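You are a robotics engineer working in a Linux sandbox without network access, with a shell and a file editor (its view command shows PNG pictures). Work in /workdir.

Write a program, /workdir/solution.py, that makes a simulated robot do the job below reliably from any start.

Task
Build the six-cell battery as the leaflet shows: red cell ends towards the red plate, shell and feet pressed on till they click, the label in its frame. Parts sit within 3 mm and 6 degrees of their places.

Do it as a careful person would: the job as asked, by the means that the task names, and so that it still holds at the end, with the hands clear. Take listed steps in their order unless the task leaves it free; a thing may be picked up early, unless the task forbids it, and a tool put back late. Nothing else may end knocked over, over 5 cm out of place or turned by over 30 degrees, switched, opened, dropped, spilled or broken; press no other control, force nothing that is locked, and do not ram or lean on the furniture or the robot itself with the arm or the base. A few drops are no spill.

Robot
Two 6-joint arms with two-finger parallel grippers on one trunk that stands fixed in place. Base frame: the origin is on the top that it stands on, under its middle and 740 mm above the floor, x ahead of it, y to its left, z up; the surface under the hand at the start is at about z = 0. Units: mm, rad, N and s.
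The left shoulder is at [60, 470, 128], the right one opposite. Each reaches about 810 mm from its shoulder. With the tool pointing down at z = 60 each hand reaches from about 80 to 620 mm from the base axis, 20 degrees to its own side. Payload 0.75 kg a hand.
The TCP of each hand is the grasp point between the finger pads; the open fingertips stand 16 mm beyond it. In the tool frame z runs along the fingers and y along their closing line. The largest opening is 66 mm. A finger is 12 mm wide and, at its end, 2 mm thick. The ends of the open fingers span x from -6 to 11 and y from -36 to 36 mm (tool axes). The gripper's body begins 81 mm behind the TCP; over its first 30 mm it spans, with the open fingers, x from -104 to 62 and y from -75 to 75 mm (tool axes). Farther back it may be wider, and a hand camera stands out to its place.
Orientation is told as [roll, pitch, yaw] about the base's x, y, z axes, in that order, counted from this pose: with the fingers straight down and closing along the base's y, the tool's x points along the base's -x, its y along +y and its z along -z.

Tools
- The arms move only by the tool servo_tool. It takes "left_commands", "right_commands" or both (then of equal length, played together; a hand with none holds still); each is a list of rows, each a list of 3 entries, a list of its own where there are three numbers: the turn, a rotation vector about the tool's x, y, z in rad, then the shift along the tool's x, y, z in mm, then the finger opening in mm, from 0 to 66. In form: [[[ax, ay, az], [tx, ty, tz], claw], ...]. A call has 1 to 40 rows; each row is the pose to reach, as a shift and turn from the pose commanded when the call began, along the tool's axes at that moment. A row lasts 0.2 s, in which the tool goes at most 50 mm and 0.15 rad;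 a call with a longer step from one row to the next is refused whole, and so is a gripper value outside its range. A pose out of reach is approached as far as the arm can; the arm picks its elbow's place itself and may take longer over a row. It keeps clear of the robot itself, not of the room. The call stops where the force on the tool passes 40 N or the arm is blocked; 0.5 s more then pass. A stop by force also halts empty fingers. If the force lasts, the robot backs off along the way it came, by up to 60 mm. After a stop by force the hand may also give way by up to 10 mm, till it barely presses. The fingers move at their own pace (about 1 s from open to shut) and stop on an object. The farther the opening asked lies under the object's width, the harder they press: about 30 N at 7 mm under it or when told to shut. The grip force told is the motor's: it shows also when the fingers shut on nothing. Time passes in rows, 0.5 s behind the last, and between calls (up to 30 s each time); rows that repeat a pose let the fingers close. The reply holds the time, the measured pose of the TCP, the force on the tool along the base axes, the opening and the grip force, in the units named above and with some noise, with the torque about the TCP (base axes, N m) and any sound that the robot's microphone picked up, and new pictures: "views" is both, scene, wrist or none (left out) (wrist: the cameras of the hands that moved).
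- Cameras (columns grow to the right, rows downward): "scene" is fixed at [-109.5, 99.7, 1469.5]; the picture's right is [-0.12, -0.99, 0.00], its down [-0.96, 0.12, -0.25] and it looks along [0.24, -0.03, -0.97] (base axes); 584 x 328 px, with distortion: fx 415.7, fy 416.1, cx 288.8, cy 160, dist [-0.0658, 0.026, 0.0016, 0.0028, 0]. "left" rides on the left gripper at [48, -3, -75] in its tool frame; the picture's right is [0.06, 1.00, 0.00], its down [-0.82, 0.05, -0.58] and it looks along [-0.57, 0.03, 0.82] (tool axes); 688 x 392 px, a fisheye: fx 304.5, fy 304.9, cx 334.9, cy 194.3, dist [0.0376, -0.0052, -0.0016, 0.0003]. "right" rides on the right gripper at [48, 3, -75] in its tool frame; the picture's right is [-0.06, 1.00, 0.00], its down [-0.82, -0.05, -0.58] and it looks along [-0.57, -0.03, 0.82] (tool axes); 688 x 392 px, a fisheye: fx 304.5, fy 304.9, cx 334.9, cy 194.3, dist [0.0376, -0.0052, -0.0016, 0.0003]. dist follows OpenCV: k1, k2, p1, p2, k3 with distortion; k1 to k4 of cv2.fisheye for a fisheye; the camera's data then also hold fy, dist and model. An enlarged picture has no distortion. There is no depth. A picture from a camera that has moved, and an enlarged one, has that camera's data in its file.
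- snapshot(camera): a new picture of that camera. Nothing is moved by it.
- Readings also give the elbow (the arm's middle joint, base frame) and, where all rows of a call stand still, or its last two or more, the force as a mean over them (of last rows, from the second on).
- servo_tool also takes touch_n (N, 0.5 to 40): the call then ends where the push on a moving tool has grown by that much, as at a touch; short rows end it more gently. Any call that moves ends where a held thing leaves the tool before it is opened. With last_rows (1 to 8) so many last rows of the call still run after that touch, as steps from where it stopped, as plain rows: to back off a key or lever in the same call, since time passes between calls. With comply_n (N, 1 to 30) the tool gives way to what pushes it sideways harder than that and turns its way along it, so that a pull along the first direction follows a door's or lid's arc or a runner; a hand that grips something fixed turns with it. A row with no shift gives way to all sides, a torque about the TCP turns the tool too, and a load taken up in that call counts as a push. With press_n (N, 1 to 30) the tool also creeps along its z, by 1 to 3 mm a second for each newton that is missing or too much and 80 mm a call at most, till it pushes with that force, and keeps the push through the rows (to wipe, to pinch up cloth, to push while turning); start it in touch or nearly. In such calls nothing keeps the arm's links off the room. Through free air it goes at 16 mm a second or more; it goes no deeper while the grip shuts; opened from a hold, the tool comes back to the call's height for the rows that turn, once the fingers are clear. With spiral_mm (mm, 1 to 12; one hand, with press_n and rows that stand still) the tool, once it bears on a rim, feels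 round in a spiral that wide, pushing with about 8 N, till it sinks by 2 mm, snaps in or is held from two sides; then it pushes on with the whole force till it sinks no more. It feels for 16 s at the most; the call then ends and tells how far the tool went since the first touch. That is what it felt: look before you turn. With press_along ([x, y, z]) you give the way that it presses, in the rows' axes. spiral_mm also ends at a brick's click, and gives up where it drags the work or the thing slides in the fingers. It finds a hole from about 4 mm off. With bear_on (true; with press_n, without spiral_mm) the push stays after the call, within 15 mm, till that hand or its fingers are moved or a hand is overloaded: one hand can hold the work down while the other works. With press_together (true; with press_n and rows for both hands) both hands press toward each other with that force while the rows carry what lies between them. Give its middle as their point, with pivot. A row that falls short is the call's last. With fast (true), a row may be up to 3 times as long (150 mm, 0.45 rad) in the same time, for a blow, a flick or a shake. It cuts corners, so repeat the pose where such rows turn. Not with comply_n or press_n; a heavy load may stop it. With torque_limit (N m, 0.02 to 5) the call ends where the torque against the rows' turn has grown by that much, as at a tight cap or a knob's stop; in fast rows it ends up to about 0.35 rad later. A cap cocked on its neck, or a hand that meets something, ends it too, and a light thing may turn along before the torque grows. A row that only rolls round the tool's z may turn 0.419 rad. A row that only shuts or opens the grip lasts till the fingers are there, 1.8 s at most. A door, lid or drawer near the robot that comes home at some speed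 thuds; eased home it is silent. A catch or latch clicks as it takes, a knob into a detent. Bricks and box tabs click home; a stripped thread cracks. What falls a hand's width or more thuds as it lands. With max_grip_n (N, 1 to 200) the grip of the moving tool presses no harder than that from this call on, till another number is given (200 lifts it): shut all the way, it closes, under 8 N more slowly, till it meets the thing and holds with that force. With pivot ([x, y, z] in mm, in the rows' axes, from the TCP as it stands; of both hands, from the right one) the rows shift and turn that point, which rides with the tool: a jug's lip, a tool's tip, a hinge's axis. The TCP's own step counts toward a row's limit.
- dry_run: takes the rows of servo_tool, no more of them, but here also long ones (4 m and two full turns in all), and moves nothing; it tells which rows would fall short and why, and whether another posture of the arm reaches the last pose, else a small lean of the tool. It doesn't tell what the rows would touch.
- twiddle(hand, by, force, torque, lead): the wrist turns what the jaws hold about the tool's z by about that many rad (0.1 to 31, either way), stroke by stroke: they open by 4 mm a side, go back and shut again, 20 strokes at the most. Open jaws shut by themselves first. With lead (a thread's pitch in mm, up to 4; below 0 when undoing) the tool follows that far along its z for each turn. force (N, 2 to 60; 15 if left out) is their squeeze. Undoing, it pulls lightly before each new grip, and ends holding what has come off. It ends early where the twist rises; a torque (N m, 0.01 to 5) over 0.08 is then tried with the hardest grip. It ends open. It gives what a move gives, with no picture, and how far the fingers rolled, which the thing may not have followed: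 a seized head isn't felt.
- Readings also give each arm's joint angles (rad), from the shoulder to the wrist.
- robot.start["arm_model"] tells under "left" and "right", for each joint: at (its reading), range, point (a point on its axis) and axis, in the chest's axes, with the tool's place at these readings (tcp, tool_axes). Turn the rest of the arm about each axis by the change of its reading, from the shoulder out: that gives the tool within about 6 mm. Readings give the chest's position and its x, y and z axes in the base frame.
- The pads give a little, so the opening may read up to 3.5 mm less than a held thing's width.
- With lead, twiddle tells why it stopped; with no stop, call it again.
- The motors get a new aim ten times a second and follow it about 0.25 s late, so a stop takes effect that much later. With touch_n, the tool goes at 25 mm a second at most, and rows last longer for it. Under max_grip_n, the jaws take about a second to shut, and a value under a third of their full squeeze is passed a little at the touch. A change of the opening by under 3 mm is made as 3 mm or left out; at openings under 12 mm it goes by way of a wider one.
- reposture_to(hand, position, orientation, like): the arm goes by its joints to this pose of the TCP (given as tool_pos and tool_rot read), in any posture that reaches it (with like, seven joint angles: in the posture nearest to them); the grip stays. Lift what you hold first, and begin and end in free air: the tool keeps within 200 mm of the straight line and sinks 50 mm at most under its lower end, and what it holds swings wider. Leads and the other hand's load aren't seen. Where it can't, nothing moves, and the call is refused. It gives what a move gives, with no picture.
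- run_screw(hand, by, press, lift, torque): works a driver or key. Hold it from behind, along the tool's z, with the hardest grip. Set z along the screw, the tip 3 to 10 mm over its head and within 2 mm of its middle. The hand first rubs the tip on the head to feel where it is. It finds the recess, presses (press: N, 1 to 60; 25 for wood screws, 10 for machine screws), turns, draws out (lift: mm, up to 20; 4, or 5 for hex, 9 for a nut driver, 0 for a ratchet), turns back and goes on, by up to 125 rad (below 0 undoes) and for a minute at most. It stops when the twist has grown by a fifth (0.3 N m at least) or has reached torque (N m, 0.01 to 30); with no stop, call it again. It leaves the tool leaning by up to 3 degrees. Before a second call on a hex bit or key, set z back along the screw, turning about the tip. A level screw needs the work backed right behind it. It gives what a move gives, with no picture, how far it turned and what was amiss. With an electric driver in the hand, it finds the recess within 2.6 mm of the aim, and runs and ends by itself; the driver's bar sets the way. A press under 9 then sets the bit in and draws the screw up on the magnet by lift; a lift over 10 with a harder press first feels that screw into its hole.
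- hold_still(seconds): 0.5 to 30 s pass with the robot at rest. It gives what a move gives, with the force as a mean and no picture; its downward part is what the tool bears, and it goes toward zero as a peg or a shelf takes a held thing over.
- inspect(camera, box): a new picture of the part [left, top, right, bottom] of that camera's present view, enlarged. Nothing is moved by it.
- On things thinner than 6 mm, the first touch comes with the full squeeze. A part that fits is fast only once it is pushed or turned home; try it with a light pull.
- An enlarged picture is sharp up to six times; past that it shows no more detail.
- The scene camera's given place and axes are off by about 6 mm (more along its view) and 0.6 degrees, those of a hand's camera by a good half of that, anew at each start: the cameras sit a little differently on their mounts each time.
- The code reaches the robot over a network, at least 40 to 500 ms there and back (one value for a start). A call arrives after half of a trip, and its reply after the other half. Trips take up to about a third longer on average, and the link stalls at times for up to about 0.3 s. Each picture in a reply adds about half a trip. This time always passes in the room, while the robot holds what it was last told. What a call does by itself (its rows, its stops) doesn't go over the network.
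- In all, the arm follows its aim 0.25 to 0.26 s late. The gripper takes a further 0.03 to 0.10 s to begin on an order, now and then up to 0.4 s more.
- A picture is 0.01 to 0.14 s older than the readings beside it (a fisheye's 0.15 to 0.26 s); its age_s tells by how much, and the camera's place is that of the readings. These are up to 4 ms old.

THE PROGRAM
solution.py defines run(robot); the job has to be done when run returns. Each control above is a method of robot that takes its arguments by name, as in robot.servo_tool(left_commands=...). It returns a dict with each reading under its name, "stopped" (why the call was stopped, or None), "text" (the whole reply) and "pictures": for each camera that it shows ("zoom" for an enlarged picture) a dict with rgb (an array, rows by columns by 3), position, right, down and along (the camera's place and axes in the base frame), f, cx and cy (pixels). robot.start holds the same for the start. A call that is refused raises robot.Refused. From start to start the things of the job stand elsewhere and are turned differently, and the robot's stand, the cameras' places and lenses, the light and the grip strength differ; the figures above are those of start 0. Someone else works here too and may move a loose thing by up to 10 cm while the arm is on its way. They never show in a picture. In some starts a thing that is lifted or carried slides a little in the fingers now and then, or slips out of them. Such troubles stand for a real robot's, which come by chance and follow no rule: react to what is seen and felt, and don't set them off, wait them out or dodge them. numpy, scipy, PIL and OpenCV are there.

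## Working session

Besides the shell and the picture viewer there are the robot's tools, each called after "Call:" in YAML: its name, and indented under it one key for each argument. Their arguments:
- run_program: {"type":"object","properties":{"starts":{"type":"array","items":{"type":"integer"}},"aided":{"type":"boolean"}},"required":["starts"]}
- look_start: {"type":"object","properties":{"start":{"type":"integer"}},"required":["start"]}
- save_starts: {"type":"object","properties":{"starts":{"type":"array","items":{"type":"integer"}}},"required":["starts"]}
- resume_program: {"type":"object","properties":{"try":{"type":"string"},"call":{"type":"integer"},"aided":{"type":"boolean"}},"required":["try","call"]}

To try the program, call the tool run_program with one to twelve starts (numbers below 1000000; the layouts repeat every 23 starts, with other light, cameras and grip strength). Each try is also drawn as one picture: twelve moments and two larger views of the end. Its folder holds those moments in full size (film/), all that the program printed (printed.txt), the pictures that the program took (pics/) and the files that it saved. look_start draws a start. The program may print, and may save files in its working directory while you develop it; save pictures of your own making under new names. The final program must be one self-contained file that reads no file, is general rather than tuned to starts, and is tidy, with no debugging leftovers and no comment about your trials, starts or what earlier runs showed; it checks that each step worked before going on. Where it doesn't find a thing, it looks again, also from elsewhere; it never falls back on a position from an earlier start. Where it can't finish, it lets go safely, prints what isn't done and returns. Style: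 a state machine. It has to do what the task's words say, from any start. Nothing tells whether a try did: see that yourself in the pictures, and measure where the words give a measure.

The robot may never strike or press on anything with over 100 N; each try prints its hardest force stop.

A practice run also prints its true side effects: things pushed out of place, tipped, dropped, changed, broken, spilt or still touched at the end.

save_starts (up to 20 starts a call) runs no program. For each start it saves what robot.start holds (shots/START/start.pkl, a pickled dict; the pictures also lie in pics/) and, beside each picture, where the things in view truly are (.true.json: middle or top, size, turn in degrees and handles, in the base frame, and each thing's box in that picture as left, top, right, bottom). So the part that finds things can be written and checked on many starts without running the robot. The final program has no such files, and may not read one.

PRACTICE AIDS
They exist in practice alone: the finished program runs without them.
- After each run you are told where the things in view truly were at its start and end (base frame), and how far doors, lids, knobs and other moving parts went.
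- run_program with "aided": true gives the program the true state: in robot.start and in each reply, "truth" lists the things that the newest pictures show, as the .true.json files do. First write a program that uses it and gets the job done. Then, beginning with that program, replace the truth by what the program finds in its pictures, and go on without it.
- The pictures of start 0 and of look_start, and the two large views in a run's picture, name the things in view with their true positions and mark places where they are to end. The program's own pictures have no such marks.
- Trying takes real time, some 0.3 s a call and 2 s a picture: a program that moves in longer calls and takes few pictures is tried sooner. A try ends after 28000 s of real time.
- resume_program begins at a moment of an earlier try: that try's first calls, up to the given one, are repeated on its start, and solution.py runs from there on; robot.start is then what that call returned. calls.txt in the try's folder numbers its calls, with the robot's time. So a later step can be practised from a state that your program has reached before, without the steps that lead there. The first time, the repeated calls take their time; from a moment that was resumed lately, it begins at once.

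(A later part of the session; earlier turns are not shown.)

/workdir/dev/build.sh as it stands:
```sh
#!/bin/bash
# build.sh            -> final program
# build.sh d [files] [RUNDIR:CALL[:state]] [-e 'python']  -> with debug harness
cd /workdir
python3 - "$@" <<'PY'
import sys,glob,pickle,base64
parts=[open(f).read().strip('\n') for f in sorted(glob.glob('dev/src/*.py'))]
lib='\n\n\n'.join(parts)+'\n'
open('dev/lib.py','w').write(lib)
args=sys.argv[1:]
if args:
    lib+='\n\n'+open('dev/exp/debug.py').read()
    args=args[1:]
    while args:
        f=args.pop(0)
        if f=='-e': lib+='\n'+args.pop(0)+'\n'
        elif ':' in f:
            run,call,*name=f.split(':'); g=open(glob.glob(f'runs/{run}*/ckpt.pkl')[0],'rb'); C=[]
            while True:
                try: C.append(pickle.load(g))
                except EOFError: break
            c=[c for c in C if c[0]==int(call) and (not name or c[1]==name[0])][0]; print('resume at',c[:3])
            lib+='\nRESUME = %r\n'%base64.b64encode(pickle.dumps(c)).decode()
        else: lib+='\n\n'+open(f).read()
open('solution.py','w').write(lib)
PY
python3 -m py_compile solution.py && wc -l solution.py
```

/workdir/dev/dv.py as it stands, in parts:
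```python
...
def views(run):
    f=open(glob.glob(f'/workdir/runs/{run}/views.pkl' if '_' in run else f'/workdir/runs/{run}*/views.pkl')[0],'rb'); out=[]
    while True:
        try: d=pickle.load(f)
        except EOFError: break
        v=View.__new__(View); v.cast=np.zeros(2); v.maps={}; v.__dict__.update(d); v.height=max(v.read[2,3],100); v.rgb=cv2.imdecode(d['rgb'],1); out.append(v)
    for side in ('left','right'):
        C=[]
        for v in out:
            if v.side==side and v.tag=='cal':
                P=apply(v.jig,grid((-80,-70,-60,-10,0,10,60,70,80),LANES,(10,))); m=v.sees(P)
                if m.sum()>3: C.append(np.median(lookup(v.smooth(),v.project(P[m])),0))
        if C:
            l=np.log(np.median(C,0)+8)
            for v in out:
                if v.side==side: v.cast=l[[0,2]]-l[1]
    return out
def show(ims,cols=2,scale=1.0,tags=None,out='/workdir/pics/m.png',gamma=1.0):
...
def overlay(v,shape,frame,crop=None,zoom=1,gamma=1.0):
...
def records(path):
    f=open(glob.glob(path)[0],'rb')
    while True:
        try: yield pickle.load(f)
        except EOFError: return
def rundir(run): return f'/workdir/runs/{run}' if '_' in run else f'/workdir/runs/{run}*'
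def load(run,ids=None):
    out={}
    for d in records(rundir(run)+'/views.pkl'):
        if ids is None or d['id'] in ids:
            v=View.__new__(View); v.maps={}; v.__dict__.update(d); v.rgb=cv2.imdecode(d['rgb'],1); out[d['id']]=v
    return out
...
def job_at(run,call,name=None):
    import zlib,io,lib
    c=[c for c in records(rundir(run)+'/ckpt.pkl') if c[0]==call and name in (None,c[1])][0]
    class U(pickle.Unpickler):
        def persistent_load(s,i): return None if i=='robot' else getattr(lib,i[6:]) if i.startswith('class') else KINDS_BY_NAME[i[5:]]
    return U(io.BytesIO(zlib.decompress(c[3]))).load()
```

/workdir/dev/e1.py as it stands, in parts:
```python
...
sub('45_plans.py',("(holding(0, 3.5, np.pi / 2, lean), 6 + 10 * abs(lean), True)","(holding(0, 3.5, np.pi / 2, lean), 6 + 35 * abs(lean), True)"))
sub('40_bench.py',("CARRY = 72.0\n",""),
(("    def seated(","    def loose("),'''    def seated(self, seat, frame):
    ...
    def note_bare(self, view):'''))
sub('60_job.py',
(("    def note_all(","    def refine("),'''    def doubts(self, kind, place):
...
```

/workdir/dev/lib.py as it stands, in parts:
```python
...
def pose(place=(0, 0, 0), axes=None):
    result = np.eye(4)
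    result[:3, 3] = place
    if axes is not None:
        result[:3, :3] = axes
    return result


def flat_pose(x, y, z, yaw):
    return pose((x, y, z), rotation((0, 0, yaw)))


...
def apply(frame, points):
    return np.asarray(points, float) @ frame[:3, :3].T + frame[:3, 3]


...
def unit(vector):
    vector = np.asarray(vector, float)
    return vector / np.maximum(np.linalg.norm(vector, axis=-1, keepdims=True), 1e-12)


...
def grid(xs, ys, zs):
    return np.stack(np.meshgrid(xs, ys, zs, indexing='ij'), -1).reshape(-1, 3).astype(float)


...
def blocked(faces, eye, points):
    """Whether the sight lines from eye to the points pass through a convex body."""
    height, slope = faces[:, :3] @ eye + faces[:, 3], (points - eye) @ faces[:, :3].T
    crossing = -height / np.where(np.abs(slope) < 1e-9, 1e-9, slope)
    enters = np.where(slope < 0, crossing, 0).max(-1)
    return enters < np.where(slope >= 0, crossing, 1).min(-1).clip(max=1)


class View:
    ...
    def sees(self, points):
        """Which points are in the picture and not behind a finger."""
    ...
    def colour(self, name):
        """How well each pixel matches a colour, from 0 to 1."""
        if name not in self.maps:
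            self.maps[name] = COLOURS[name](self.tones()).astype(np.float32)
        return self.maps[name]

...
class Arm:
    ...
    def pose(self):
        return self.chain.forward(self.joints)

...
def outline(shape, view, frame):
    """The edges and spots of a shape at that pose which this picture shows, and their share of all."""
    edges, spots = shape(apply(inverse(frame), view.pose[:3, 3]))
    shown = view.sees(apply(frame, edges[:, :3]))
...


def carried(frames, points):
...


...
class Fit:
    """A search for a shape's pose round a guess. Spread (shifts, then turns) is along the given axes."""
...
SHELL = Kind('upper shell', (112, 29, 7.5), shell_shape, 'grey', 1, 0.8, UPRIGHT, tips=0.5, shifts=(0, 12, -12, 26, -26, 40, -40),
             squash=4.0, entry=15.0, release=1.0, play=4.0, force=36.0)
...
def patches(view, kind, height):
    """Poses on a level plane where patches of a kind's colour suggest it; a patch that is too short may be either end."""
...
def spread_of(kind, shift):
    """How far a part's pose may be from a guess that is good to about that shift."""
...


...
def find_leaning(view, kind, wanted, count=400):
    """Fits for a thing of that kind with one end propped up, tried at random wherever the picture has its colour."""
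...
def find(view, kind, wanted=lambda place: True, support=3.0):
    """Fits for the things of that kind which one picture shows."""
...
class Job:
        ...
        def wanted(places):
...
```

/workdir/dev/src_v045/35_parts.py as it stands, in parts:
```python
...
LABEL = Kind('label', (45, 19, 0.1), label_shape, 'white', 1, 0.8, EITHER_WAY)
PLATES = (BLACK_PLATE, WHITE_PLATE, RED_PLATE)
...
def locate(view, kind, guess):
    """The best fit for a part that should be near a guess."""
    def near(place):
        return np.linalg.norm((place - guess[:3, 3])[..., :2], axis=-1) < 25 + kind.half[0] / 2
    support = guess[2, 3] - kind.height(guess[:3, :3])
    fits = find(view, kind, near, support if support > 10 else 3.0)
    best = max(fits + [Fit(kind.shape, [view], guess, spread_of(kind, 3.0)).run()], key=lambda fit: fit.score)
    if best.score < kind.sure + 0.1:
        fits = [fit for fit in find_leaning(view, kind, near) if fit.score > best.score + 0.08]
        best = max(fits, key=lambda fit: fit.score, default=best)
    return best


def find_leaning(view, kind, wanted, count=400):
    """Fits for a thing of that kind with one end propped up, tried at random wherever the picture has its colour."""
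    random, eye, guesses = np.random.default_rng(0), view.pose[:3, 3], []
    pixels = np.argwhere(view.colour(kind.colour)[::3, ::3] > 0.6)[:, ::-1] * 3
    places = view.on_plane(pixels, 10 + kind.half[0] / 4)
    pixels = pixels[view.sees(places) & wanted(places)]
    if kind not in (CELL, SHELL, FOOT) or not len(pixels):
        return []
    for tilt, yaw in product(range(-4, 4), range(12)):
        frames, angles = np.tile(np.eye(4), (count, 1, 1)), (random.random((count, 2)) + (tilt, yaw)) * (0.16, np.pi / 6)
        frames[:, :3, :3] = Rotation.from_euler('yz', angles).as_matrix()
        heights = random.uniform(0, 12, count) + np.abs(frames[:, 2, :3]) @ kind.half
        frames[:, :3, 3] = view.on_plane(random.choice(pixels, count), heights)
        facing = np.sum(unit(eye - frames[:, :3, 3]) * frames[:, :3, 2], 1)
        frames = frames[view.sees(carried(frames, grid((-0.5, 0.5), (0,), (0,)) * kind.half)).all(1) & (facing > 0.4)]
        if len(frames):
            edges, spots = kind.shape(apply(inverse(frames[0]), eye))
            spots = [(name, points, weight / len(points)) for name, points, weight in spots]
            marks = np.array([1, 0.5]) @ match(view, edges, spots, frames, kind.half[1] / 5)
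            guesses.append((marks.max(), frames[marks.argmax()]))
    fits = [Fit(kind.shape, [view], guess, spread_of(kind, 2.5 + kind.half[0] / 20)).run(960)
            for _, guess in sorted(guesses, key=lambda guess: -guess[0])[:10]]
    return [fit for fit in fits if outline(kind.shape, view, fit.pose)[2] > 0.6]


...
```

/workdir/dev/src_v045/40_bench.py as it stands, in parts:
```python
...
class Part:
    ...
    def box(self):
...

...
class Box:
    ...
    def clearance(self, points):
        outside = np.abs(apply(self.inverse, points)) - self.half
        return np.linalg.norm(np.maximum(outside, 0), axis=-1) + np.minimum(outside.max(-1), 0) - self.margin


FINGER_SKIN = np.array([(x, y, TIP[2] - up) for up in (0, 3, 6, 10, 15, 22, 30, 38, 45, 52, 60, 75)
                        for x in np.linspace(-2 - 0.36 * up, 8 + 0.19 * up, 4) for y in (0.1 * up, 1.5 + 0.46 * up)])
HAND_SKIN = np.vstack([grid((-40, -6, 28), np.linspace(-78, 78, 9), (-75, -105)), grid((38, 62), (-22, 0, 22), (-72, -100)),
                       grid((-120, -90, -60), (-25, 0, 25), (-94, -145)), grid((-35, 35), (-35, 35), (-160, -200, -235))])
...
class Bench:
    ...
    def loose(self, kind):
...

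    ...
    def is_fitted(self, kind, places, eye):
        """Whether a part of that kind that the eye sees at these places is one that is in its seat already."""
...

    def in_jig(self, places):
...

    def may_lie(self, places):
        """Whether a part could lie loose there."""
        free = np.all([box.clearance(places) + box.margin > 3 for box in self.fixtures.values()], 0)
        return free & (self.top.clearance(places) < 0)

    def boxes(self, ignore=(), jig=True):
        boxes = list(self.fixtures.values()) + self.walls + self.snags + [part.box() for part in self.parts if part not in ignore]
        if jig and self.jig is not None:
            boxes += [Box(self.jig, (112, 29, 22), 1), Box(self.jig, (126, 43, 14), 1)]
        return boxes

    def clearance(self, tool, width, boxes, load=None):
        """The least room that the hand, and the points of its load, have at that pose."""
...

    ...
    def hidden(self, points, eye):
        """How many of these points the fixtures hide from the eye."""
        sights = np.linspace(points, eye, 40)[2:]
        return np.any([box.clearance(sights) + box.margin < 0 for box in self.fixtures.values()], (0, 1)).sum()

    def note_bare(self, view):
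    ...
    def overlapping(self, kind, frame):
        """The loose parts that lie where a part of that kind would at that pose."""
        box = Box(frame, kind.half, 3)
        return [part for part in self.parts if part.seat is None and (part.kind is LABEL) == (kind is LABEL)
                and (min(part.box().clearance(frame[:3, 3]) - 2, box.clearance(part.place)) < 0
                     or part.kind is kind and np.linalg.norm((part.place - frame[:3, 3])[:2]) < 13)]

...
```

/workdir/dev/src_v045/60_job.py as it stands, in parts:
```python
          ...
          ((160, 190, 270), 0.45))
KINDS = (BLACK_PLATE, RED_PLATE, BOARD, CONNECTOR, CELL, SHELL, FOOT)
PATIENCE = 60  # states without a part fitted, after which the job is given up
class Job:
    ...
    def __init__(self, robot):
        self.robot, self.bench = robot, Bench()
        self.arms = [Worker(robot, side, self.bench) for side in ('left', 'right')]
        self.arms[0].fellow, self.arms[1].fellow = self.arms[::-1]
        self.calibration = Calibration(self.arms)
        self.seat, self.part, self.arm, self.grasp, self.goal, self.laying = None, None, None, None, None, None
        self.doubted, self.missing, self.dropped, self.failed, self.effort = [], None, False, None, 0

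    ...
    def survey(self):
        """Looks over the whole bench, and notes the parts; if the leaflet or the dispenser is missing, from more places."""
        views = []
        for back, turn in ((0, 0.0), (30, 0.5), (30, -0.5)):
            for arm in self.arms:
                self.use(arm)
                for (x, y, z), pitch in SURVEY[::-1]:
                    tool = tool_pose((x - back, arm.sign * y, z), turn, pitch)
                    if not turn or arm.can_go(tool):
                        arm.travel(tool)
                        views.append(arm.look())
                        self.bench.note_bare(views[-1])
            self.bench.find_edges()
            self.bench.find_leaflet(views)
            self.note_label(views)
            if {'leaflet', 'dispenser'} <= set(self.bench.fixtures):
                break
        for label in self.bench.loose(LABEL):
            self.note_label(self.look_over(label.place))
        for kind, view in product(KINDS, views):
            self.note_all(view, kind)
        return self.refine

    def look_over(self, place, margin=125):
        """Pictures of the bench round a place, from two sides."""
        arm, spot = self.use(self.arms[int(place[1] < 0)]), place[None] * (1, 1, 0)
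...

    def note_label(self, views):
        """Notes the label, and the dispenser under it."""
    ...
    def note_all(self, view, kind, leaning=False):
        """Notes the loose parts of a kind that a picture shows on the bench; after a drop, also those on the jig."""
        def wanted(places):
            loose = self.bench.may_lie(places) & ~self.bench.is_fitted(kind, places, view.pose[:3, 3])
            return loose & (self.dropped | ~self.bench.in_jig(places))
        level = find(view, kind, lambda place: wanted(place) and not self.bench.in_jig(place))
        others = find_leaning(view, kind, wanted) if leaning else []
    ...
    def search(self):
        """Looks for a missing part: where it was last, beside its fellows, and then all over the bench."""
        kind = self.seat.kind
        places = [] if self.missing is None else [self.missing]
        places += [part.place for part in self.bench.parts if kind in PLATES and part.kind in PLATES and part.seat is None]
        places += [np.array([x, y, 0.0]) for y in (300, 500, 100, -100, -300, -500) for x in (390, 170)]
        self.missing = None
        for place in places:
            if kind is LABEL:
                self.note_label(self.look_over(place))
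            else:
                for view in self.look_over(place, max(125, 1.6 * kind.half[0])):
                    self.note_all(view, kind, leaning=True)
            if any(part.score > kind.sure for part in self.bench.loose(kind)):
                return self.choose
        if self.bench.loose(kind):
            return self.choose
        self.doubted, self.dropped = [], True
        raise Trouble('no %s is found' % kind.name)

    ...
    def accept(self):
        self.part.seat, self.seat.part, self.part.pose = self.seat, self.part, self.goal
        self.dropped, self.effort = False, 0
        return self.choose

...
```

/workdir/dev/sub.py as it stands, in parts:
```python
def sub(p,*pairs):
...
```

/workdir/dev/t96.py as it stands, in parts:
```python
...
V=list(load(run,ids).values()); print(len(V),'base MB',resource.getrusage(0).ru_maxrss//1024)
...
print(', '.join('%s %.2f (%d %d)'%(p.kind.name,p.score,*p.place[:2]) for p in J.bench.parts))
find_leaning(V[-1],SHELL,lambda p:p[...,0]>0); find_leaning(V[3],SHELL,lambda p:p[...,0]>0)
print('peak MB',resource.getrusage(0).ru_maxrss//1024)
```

View /workdir/runs/045_start114/film.png

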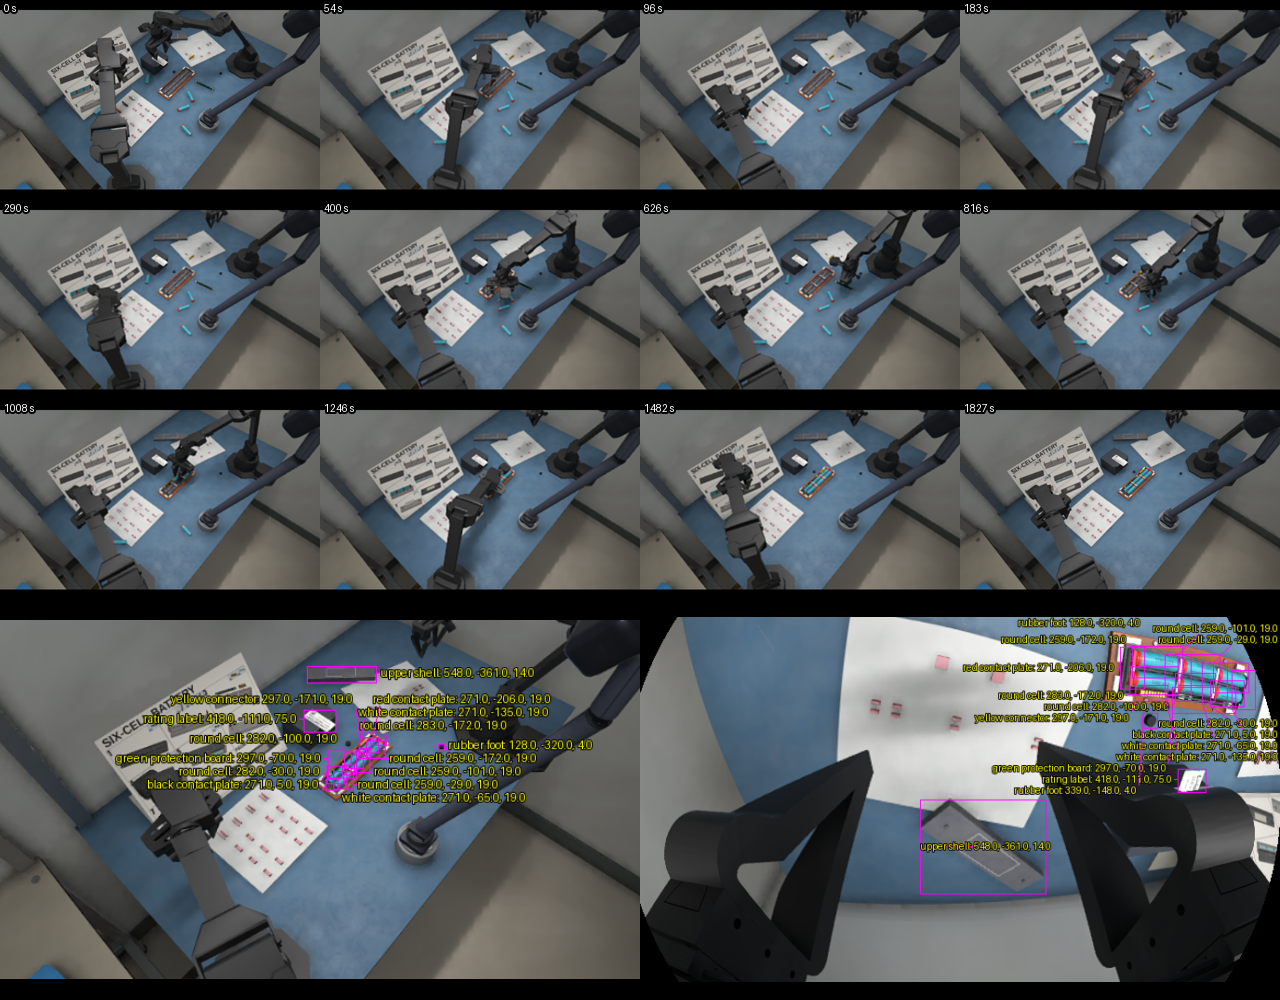

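```bash
cd /workdir; dev/build.sh >/dev/null; cd dev; cat > t102.py <<'E'
from dv import *
run='045_start114'
ids=[(d['id'],d['tag']) for d in records(rundir(run)+'/views.pkl')]
S=[i for i,t in ids if t=='survey']; R=[i for i,t in ids if t=='search']
J=job_at(run,691,'fetch'); V=load(run,S+R); ims=[];tags=[]
T=flat_pose(545,-358,14,np.radians(-138))
for i in S:
    v=V[i]
    if outline(SHELL.shape,v,T)[2]>0.2:
        P=list(patches(v,SHELL,10.5)); F=find(v,SHELL); r=Fit(SHELL.shape,[v],T,spread_of(SHELL,5)).run()
        print(i,round(outline(SHELL.shape,v,T)[2],2),[p[:2,3].round().tolist() for p in P],[(round(float(f.score),2),f.pose[:2,3].round().tolist()) for f in F],'true',round(r.score,2),round(r.lines,2),round(r.colours,2))
        ims+=[overlay(v,SHELL.shape,r.pose),(v.colour('grey')*255).astype(np.uint8)]; tags+=[i,i]
print(R)
for i in R[-2:]:
    v=V[i]; F=sorted(find_leaning(v,SHELL,J.bench.may_lie),key=lambda f:-f.score)
    ims.append(cv2.resize(overlay(v,SHELL.shape,F[0].pose),(392,392))); tags.append('%d %.2f'%(i,F[0].score))
show(ims,2,0.9,tags)
E
OMP_NUM_THREADS=1 python3 t102.py
```

```text
24 0.54 [[528.0, 269.0], [498.0, 162.0]] [(0.22, [522.0, 276.0]), (0.33, [501.0, 160.0])] true 0.88 0.64 0.48
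28 0.61 [[301.0, -744.0], [249.0, -744.0], [691.0, -347.0], [694.0, -376.0], [697.0, -86.0]] [(0.37, [301.0, -741.0]), (0.43, [250.0, -742.0]), (0.35, [692.0, -345.0]), (0.35, [702.0, -375.0]), (0.37, [702.0, -86.0])] true 0.92 0.66 0.56
29 0.55 [[491.0, -742.0], [534.0, -742.0]] [(0.42, [494.0, -738.0]), (0.39, [533.0, -739.0])] true 0.97 0.72 0.54
30 1.0 [] [] true 1.08 0.69 0.83
31 0.93 [[260.0, -750.0]] [(0.43, [260.0, -761.0])] true 1.12 0.68 0.9
[51, 52, 114, 115, 116, 117, 118, 119, 120, 121, 122, 123, 124, 125, 126, 127, 128, 129, 130, 131, 132, 133, 134, 135, 136, 138, 139, 140, 141, 142, 143, 144, 145, 146, 147, 148, 149, 150, 151, 152, 153, 154, 155, 156, 157, 158, 159, 160, 161, 162, 163, 164]
```

View /workdir/pics/m.png

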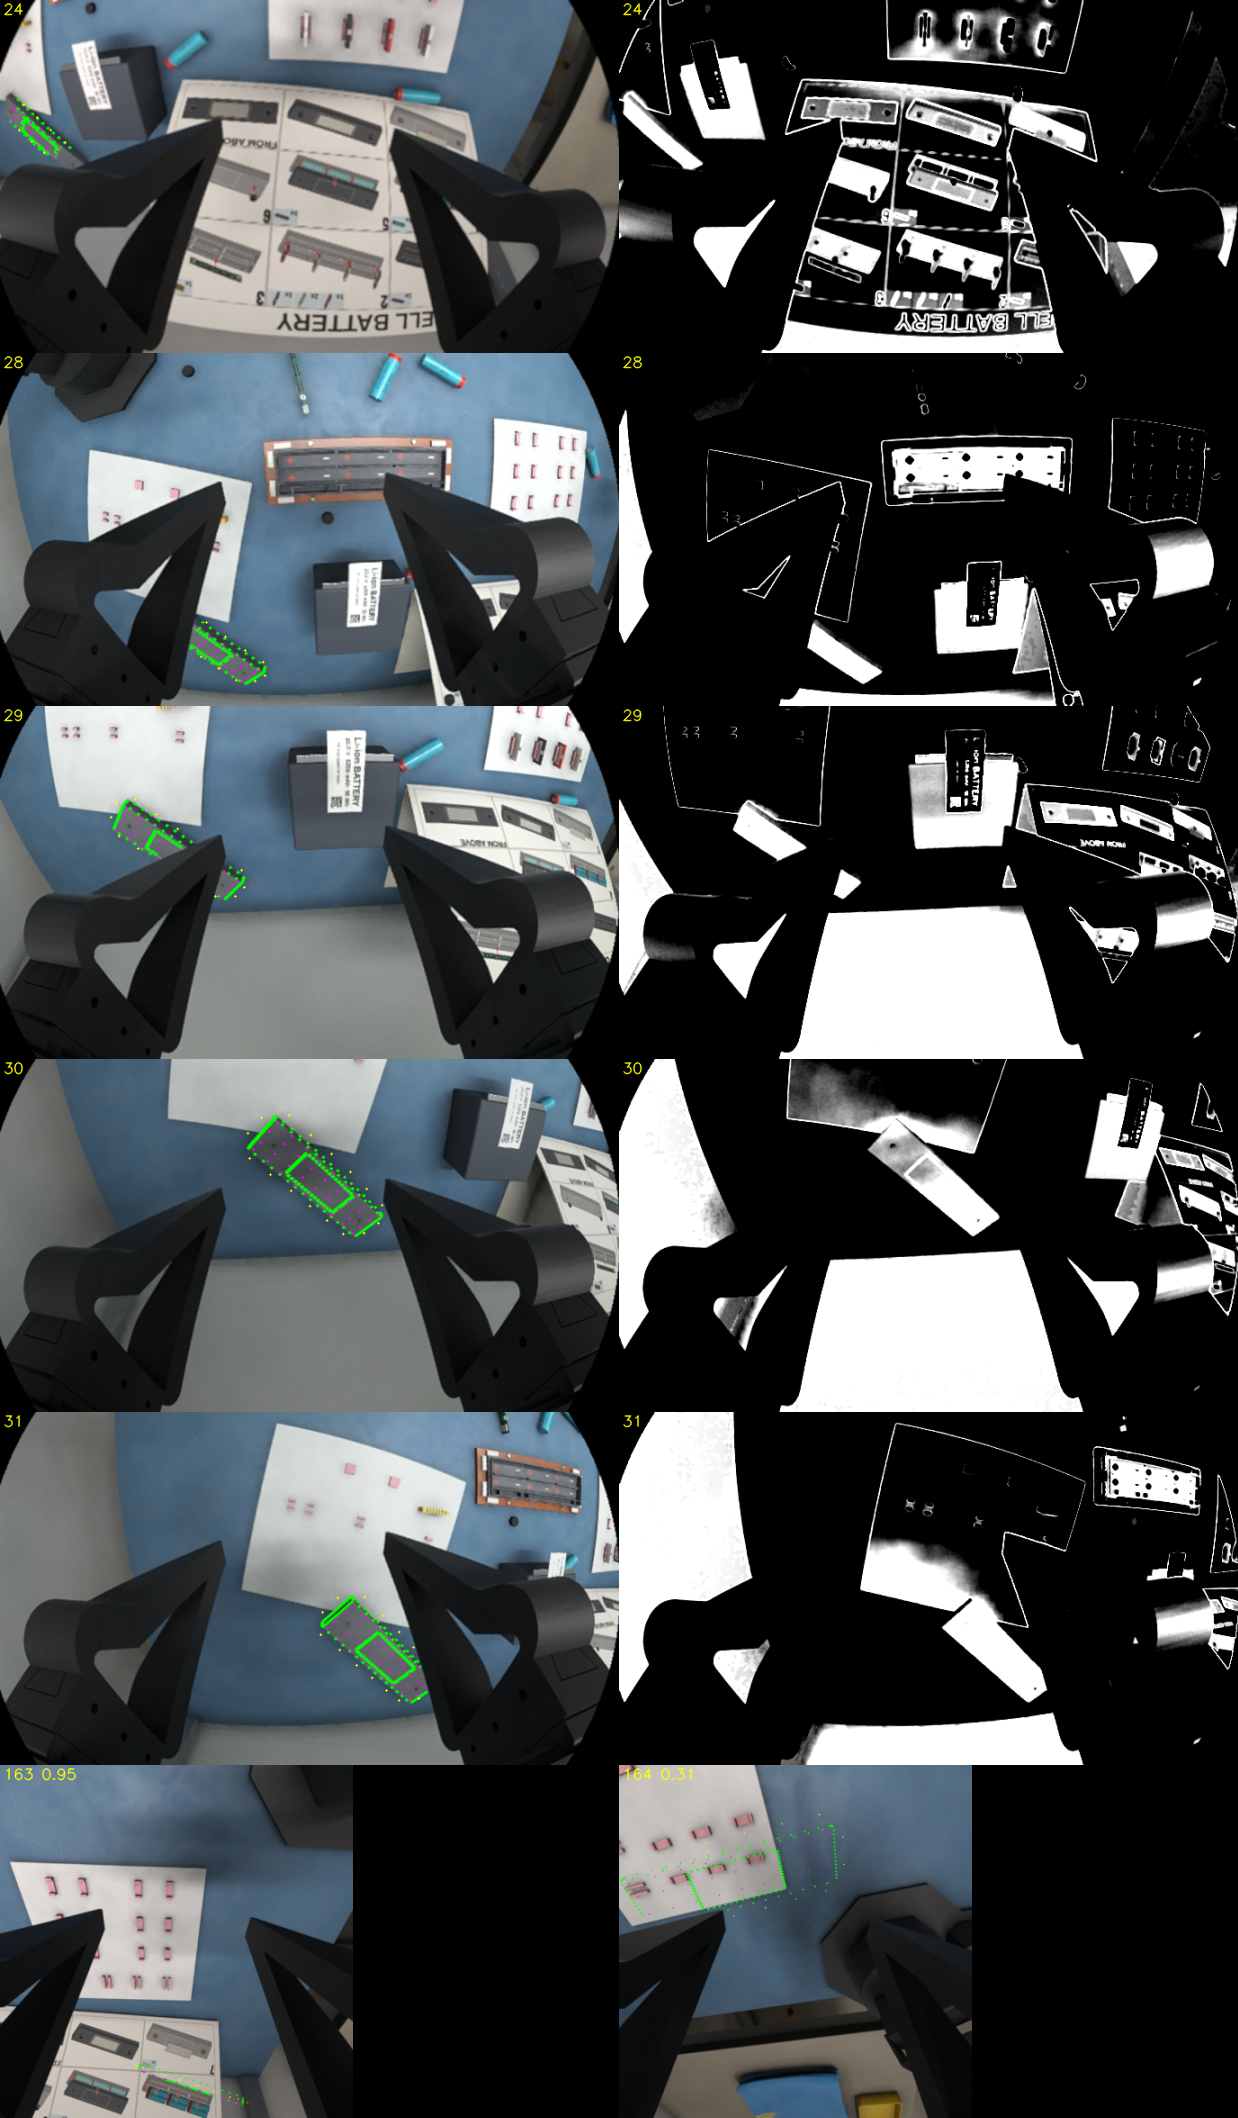

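```bash
cd /workdir/dev; python3 - <<'E'
from sub import sub
sub('40_bench.py',("""np.minimum(outside.max(-1), 0) - self.margin
""","""np.minimum(outside.max(-1), 0) - self.margin

    def hides(self, points, eye):
        faces = np.c_[np.vstack([np.eye(3), -np.eye(3)]), -np.tile(self.half, 2)]
        return blocked(faces, apply(self.inverse, eye), apply(self.inverse, points))
"""),
(("    def may_lie(","    def boxes("),'''    def may_lie(self, kind, places, eye):
        """Whether what the eye sees at these places could be a loose part of that kind."""
        free = np.all([box.clearance(places) + box.margin > 3 for box in self.fixtures.values()], 0)
        printed = 'leaflet' in self.fixtures and self.fixtures['leaflet'].hides(places, eye)
        return free & (self.top.clearance(places) < 0) & ~(printed | self.is_fitted(kind, places, eye))

'''),
("""        sights = np.linspace(points, eye, 40)[2:]
        return np.any([box.clearance(sights) + box.margin < 0 for box in self.fixtures.values()], (0, 1)).sum()
""","""        return np.any([box.hides(points + 0.05 * (eye - points), eye) for box in self.fixtures.values()], 0).sum()
"""))
sub('35_parts.py',("""        facing = np.sum(unit(eye - frames[:, :3, 3]) * frames[:, :3, 2], 1)
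        frames = frames[view.sees(carried(frames, grid((-0.5, 0.5), (0,), (0,)) * kind.half)).all(1) & (facing > 0.4)]
""","""        frames = frames[plain(frames)]
"""),
('''    random, eye, guesses = np.random''','''    def plain(frames):
        facing = np.sum(unit(eye - frames[:, :3, 3]) * frames[:, :3, 2], 1)
        return view.sees(carried(frames, grid((-0.5, 0.5), (0,), (0,)) * kind.half)).all(1) & (facing > 0.4)
    random, eye, guesses = np.random'''),
("if outline(kind.shape, view, fit.pose)[2] > 0.6]","if plain(fit.pose[None]) and outline(kind.shape, view, fit.pose)[2] > 0.6]"))
sub('60_job.py',("""            loose = self.bench.may_lie(places) & ~self.bench.is_fitted(kind, places, view.pose[:3, 3])
            return loose & (self.dropped | ~self.bench.in_jig(places))
""","""            return self.bench.may_lie(kind, places, view.pose[:3, 3]) & (self.dropped | ~self.bench.in_jig(places))
"""),
("""            self.note_all(view, kind)
        return self.refine""","""            self.note_all(view, kind)
        for view in views[::-1]:
            if not any(part.score > SHELL.sure for part in self.bench.loose(SHELL)):
                self.note_all(view, SHELL, leaning=True)
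        return self.refine"""),
(("        places = [] if self.missing is None","            if kind is LABEL:\n                self.note_label(self.look_over(place))"),
'''        fellows = [part.place for part in self.bench.parts if kind in PLATES and part.kind in PLATES and part.seat is None]
        self.unsearched = ([] if self.missing is None else [self.missing]) + (self.unsearched or fellows + SEARCH)
        self.missing = None
        while self.unsearched:
            place = self.unsearched.pop(0)
'''),
("self.doubted, self.missing, self.dropped, self.failed, self.effort = [], None, False, None, 0","self.doubted, self.unsearched, self.missing, self.dropped, self.failed, self.effort = [], [], None, False, None, 0"),
("        self.dropped, self.effort = False, 0","        self.unsearched, self.dropped, self.effort = [], False, 0"),
("KINDS = (BLACK","""SEARCH = [np.array([x, y, 0.0]) for xs in ((390, 170), (530,)) for y in (300, 500, 100, -100, -300, -500) for x in xs]
KINDS = (BLACK"""))
E
cd ..; dev/build.sh; awk 'length>130{print FILENAME": "FNR}' dev/src/*.py; cd dev; sed -i 's/lambda p:p\[...,0\]>0/lambda p:p[...,0]>0/' t96.py; for r in 045_start114 045_start127; do OMP_NUM_THREADS=1 python3 t96.py $r; done; cat > t103.py <<'E'
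from dv import *
run='045_start114'
R=[d['id'] for d in records(rundir(run)+'/views.pkl') if d['tag']=='search' and d['id']>100]
J=job_at(run,691,'fetch'); V=load(run,R[::2]); out=[]
for v in V.values():
    w=lambda p:J.bench.may_lie(SHELL,p,v.pose[:3,3])
    out.append('%.2f'%max([f.score for f in find_leaning(v,SHELL,w) if w(f.pose[:3,3])],default=0))
print(out)
E
OMP_NUM_THREADS=1 python3 t103.py
```

```text
2331 solution.py
12 base MB 110
peak MB 174 20s
label 1.28 (415 -108), black plate 0.91 (382 204), red plate 0.82 (381 259), board 0.76 (141 -175), connector 0.91 (325 -297), cell 0.96 (50 102), cell 1.03 (244 362), cell 1.15 (410 0), cell 0.98 (458 310), cell 1.03 (139 14), cell 0.94 (154 -66), foot 0.87 (369 195), foot 1.17 (125 -316), foot 1.18 (334 -146), upper shell 1.13 (541 -359), upper shell 0.83 (519 -368)
peak MB 192
12 base MB 115
peak MB 181 16s
label 1.28 (400 -14), black plate 0.96 (366 267), black plate 0.67 (365 364), red plate 0.91 (366 318), board 0.71 (140 -64), connector 0.93 (531 -161), cell 0.91 (90 102), cell 0.92 (118 283), cell 1.06 (235 146), cell 1.06 (486 93), cell 0.97 (267 485), cell 1.08 (438 455), upper shell 0.91 (305 -494), foot 0.93 (354 259), foot 1.15 (31 -276), foot 1.14 (259 -346)
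peak MB 194
['0.56', '0.45', '0.38', '0.56', '0.29', '0.60', '0.46', '0.59', '0.47', '0.61', '0.53', '0.20', '0.43', '0.60', '0.47', '0.52', '0.27', '0.10', '0.39', '0.55', '0.35', '0.50', '0.48', '0.55', '0.47']
```

```bash
cd /workdir/dev; python3 - <<'E'
from sub import sub
sub('35_parts.py',('''    """Fits for a thing of that kind with one end propped up, tried at random wherever the picture has its colour."""''',
'''    """The best fit, in a list, for a thing that may have one end propped up, tried wherever the picture has its colour."""'''),
("""    return [fit for fit in fits if plain(fit.pose[None]) and outline(kind.shape, view, fit.pose)[2] > 0.6]
""","""    fits = [fit for fit in fits if wanted(fit.pose[:3, 3]) and plain(fit.pose[None])
            and outline(kind.shape, view, fit.pose)[2] > 0.6]
    return sorted(fits, key=lambda fit: -fit.score)[:1]
"""),
("""        fits = [fit for fit in find_leaning(view, kind, near) if fit.score > best.score + 0.08]
        best = max(fits, key=lambda fit: fit.score, default=best)
    return best
""","""        return next((fit for fit in find_leaning(view, kind, near) if fit.score > best.score + 0.08), best)
    return best
"""))
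sub('40_bench.py',("np.linalg.norm((part.place - frame[:3, 3])[:2]) < 13)]","np.linalg.norm((part.place - frame[:3, 3])[:2]) < max(13, 1.4 * kind.half[1]))]"))
E
cd ..; dev/build.sh; awk 'length>130{print FILENAME": "FNR}' dev/src/*.py; cd dev; OMP_NUM_THREADS=1 python3 t96.py 045_start114 | sed -n 3p;  OMP_NUM_THREADS=1 python3 t92.py | head -3;  (OMP_NUM_THREADS=1 timeout 450 python3 t71.py 0 8 > /tmp/a.txt 2>&1 &  OMP_NUM_THREADS=1 timeout 450 python3 t71.py 16 23 > /tmp/b.txt 2>&1; wait); cat /tmp/a.txt /tmp/b.txt; python3 rep.py 045 | cut -c1-250 | head -60
```

```text
2332 solution.py
label 1.28 (415 -108), black plate 0.91 (382 204), red plate 0.82 (381 259), board 0.76 (141 -175), connector 0.91 (325 -297), cell 0.96 (50 102), cell 1.03 (244 362), cell 1.15 (410 0), cell 0.98 (458 310), cell 1.03 (139 14), cell 0.94 (154 -66), foot 0.87 (369 195), foot 1.17 (125 -316), foot 1.18 (334 -146), upper shell 1.13 (541 -359)
[120] 0.69 -> 1.15 0.68 0.94 [ 354.79 -388.13   14.6 ] 34.6 [-0.09  0.56  0.82] 1.3
[165] 0.91 -> 1.06 0.69 0.96 [ 354.97 -388.03   14.36] 34.3 [-0.09  0.56  0.83] 0.2
[210] 0.75 -> 1.11 0.65 0.93 [ 354.48 -388.28   14.87] 34.7 [-0.1   0.56  0.82] 1.3
0 OK {'relay': 2}  22s
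1 OK {'relay': 2}  38s
2 OK {'relay': 1}  24s
3 OK {'relay': 1}  27s
4 OK {'relay': 1}  21s
5 OK {'relay': 2}  41s
6 OK {'relay': 3, 'hand_over': 1} {('right base', 'fetch'): -1} 34s
7 OK {'relay': 2, 'hand_over': 1}  36s
16 OK {'relay': 1}  22s
17 OK {'relay': 2}  42s
18 OK {'relay': 2}  29s
19 OK {'relay': 2}  29s
20 OK {}  19s
21 OK {'relay': 2} {('leaflet', 'fetch'): 0, ('stand', 'fetch'): -1} 36s
22 OK {'relay': 2}  30s
== 045_start102 #1008 t2089 cpu128 finish 
   {'search': 1, 'relay': 1} ['[274. 1.5 0. ] -89.22 views [15, 14] fingers [2, 2] med 0.15 rms 0.25']
   low: 
   label: ['1.24[-0.5 -0.2 0.4 0. 0.1 0. ]'] lays 5
== 045_start112 #936 t1962 cpu121 finish 
   {'search': 1, 'relay': 1, 'recover': 1} ['[277.9 100.4 0. ] -90.01 views [15, 13] fingers [2, 2] med 0.15 rms 0.32']
   310 #661 fetch foot [-90. 0.5] #672 servo_tool: stops so far: 1, the hardest at 40 N | stopped in row 1 (left hand): the force on the tool passed its limit at 40
   311 #661 fetch foot [-90. 0.5] 'stopped in row 1 (left hand): the force on the tool passed its limit at 40 N (the readings are fro
   low: locate foot 0.06
   label: ['1.20[0.1 0.4 0.5 0. 0.1 0.2]'] lays 3
== 045_start113 #999 t2055 cpu132 finish 
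   {'search': 2, 'relay': 3, 'recover': 1} ['[272.6 -104.2 0. ] -90.32 views [13, 15] fingers [2, 2] med 0.16 rms 0.34']
   227 #509 fetch cell [70. -15.] 'stopped in row 8 (right hand): the held thing left the tool; the commanded pose is now the measure
   low: 
   label: ['1.19[-0.3 -0.7 0.5 -0. 0.1 0.1]'] lays 3
   off: ['cell70 [-2. -1.  0.] yaw 0 tilt 11']
== 045_start114 #834 t1813 cpu349 finish upper shell [0.
   {'search': 12, 'relay': 2, 'recover': 9} ['[271.3 -97.6 0. ] -90.07 views [12, 15] fingers [2, 2] med 0.21 rms 0.44']
   319 #691 fetch upper shell [0. 0.5] 'the upper shell is out of reach') <- fetch plan
   324 #706 fetch upper shell [0. 0.5] 'the upper shell is out of reach') <- fetch plan
   329 #709 fetch upper shell [0. 0.5] 'the upper shell is out of reach') <- fetch plan
   334 #721 fetch upper shell [0. 0.5] 'the upper shell is out of reach') <- fetch plan
   339 #721 fetch upper shell [0. 0.5] 'the upper shell is out of reach') <- fetch plan
   344 #733 fetch upper shell [0. 0.5] 'the upper shell is out of reach') <- fetch plan
   349 #745 fetch upper shell [0. 0.5] 'the upper shell is out of reach') <- fetch plan
   359 #763 fetch upper shell [0. 0.5] 'the upper shell is out of reach') <- fetch plan
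   364 #818 fetch upper shell [0. 0.5] 'the upper shell is out of reach') <- fetch plan
   low: locate upper shell -0.24
   label: [] lays 0
   off: ['cell70 [ 1. -2.  0.] yaw 0 tilt 29', 'cell70 [-1. -2.  0.] yaw 0 tilt 11', 'upper shell unseen', 'foot unseen', 'foot unseen', 'label unseen']
== 045_start127 #1079 t2368 cpu126 finish 
   {'search': 3, 'relay': 2, 'recover': 1} ['[265. 0.2 0. ] -89.75 views [15, 15] fingers [2, 2] med 0.20 rms 0.60']
   43 #121 insert black plate [-105. -4.] 'the black plate does not go into its seat') <- insert slot_in
   retries 6 #121 insert black plate [-105. -4.]
   low: measure_load black plate -0.13
   label: ['1.20[-0.4 -0.5 0.4 -0. 0.1 -0.1]'] lays 5
   off: ['cell-70 [-2.  1.  0.] yaw 0 tilt 146']
== 045_start129 #985 t2010 cpu132 finish 
   {'search': 3, 'relay': 2} ['[272.9 -105.1 0. ] -90.08 views [13, 15] fingers [2, 2] med 0.21 rms 0.37']
   low: locate cell -0.37
   label: ['1.22[1.2 0.3 0.4 -0. 0.1 0.4]'] lays 3
   off: []
== 045_start132 #1004 t2054 cpu131 finish 
   {'search': 3, 'relay': 2} ['[269.9 -0. 0. ] -89.97 views [15, 10] fingers [2, 2] med 0.15 rms 0.27']
   retries 2 #373 insert connector [70. 22.2]
   low: locate foot -0.73
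   label: ['1.11[0.8 0.3 0.4 -0. 0.1 0.4]'] lays 3
== 045_start133 #991 t1893 cpu120 finish 
   {'search': 2, 'relay': 2} ['[274.4 -99. 0. ] -89.56 views [13, 15] fingers [2, 2] med 0.18 rms 0.31']
   low: locate cell -0.81
   label: ['1.18[0.3 -0.6 0.5 -0. 0.1 -0.1]'] lays 5
   off: ['cell70 [-2.  0.  0.] yaw 0 tilt 34', 'cell-70 [-1.  2.  0.] yaw 0 tilt 34', 'cell-70 [-1.  2.  0.] yaw 0 tilt 11']
```

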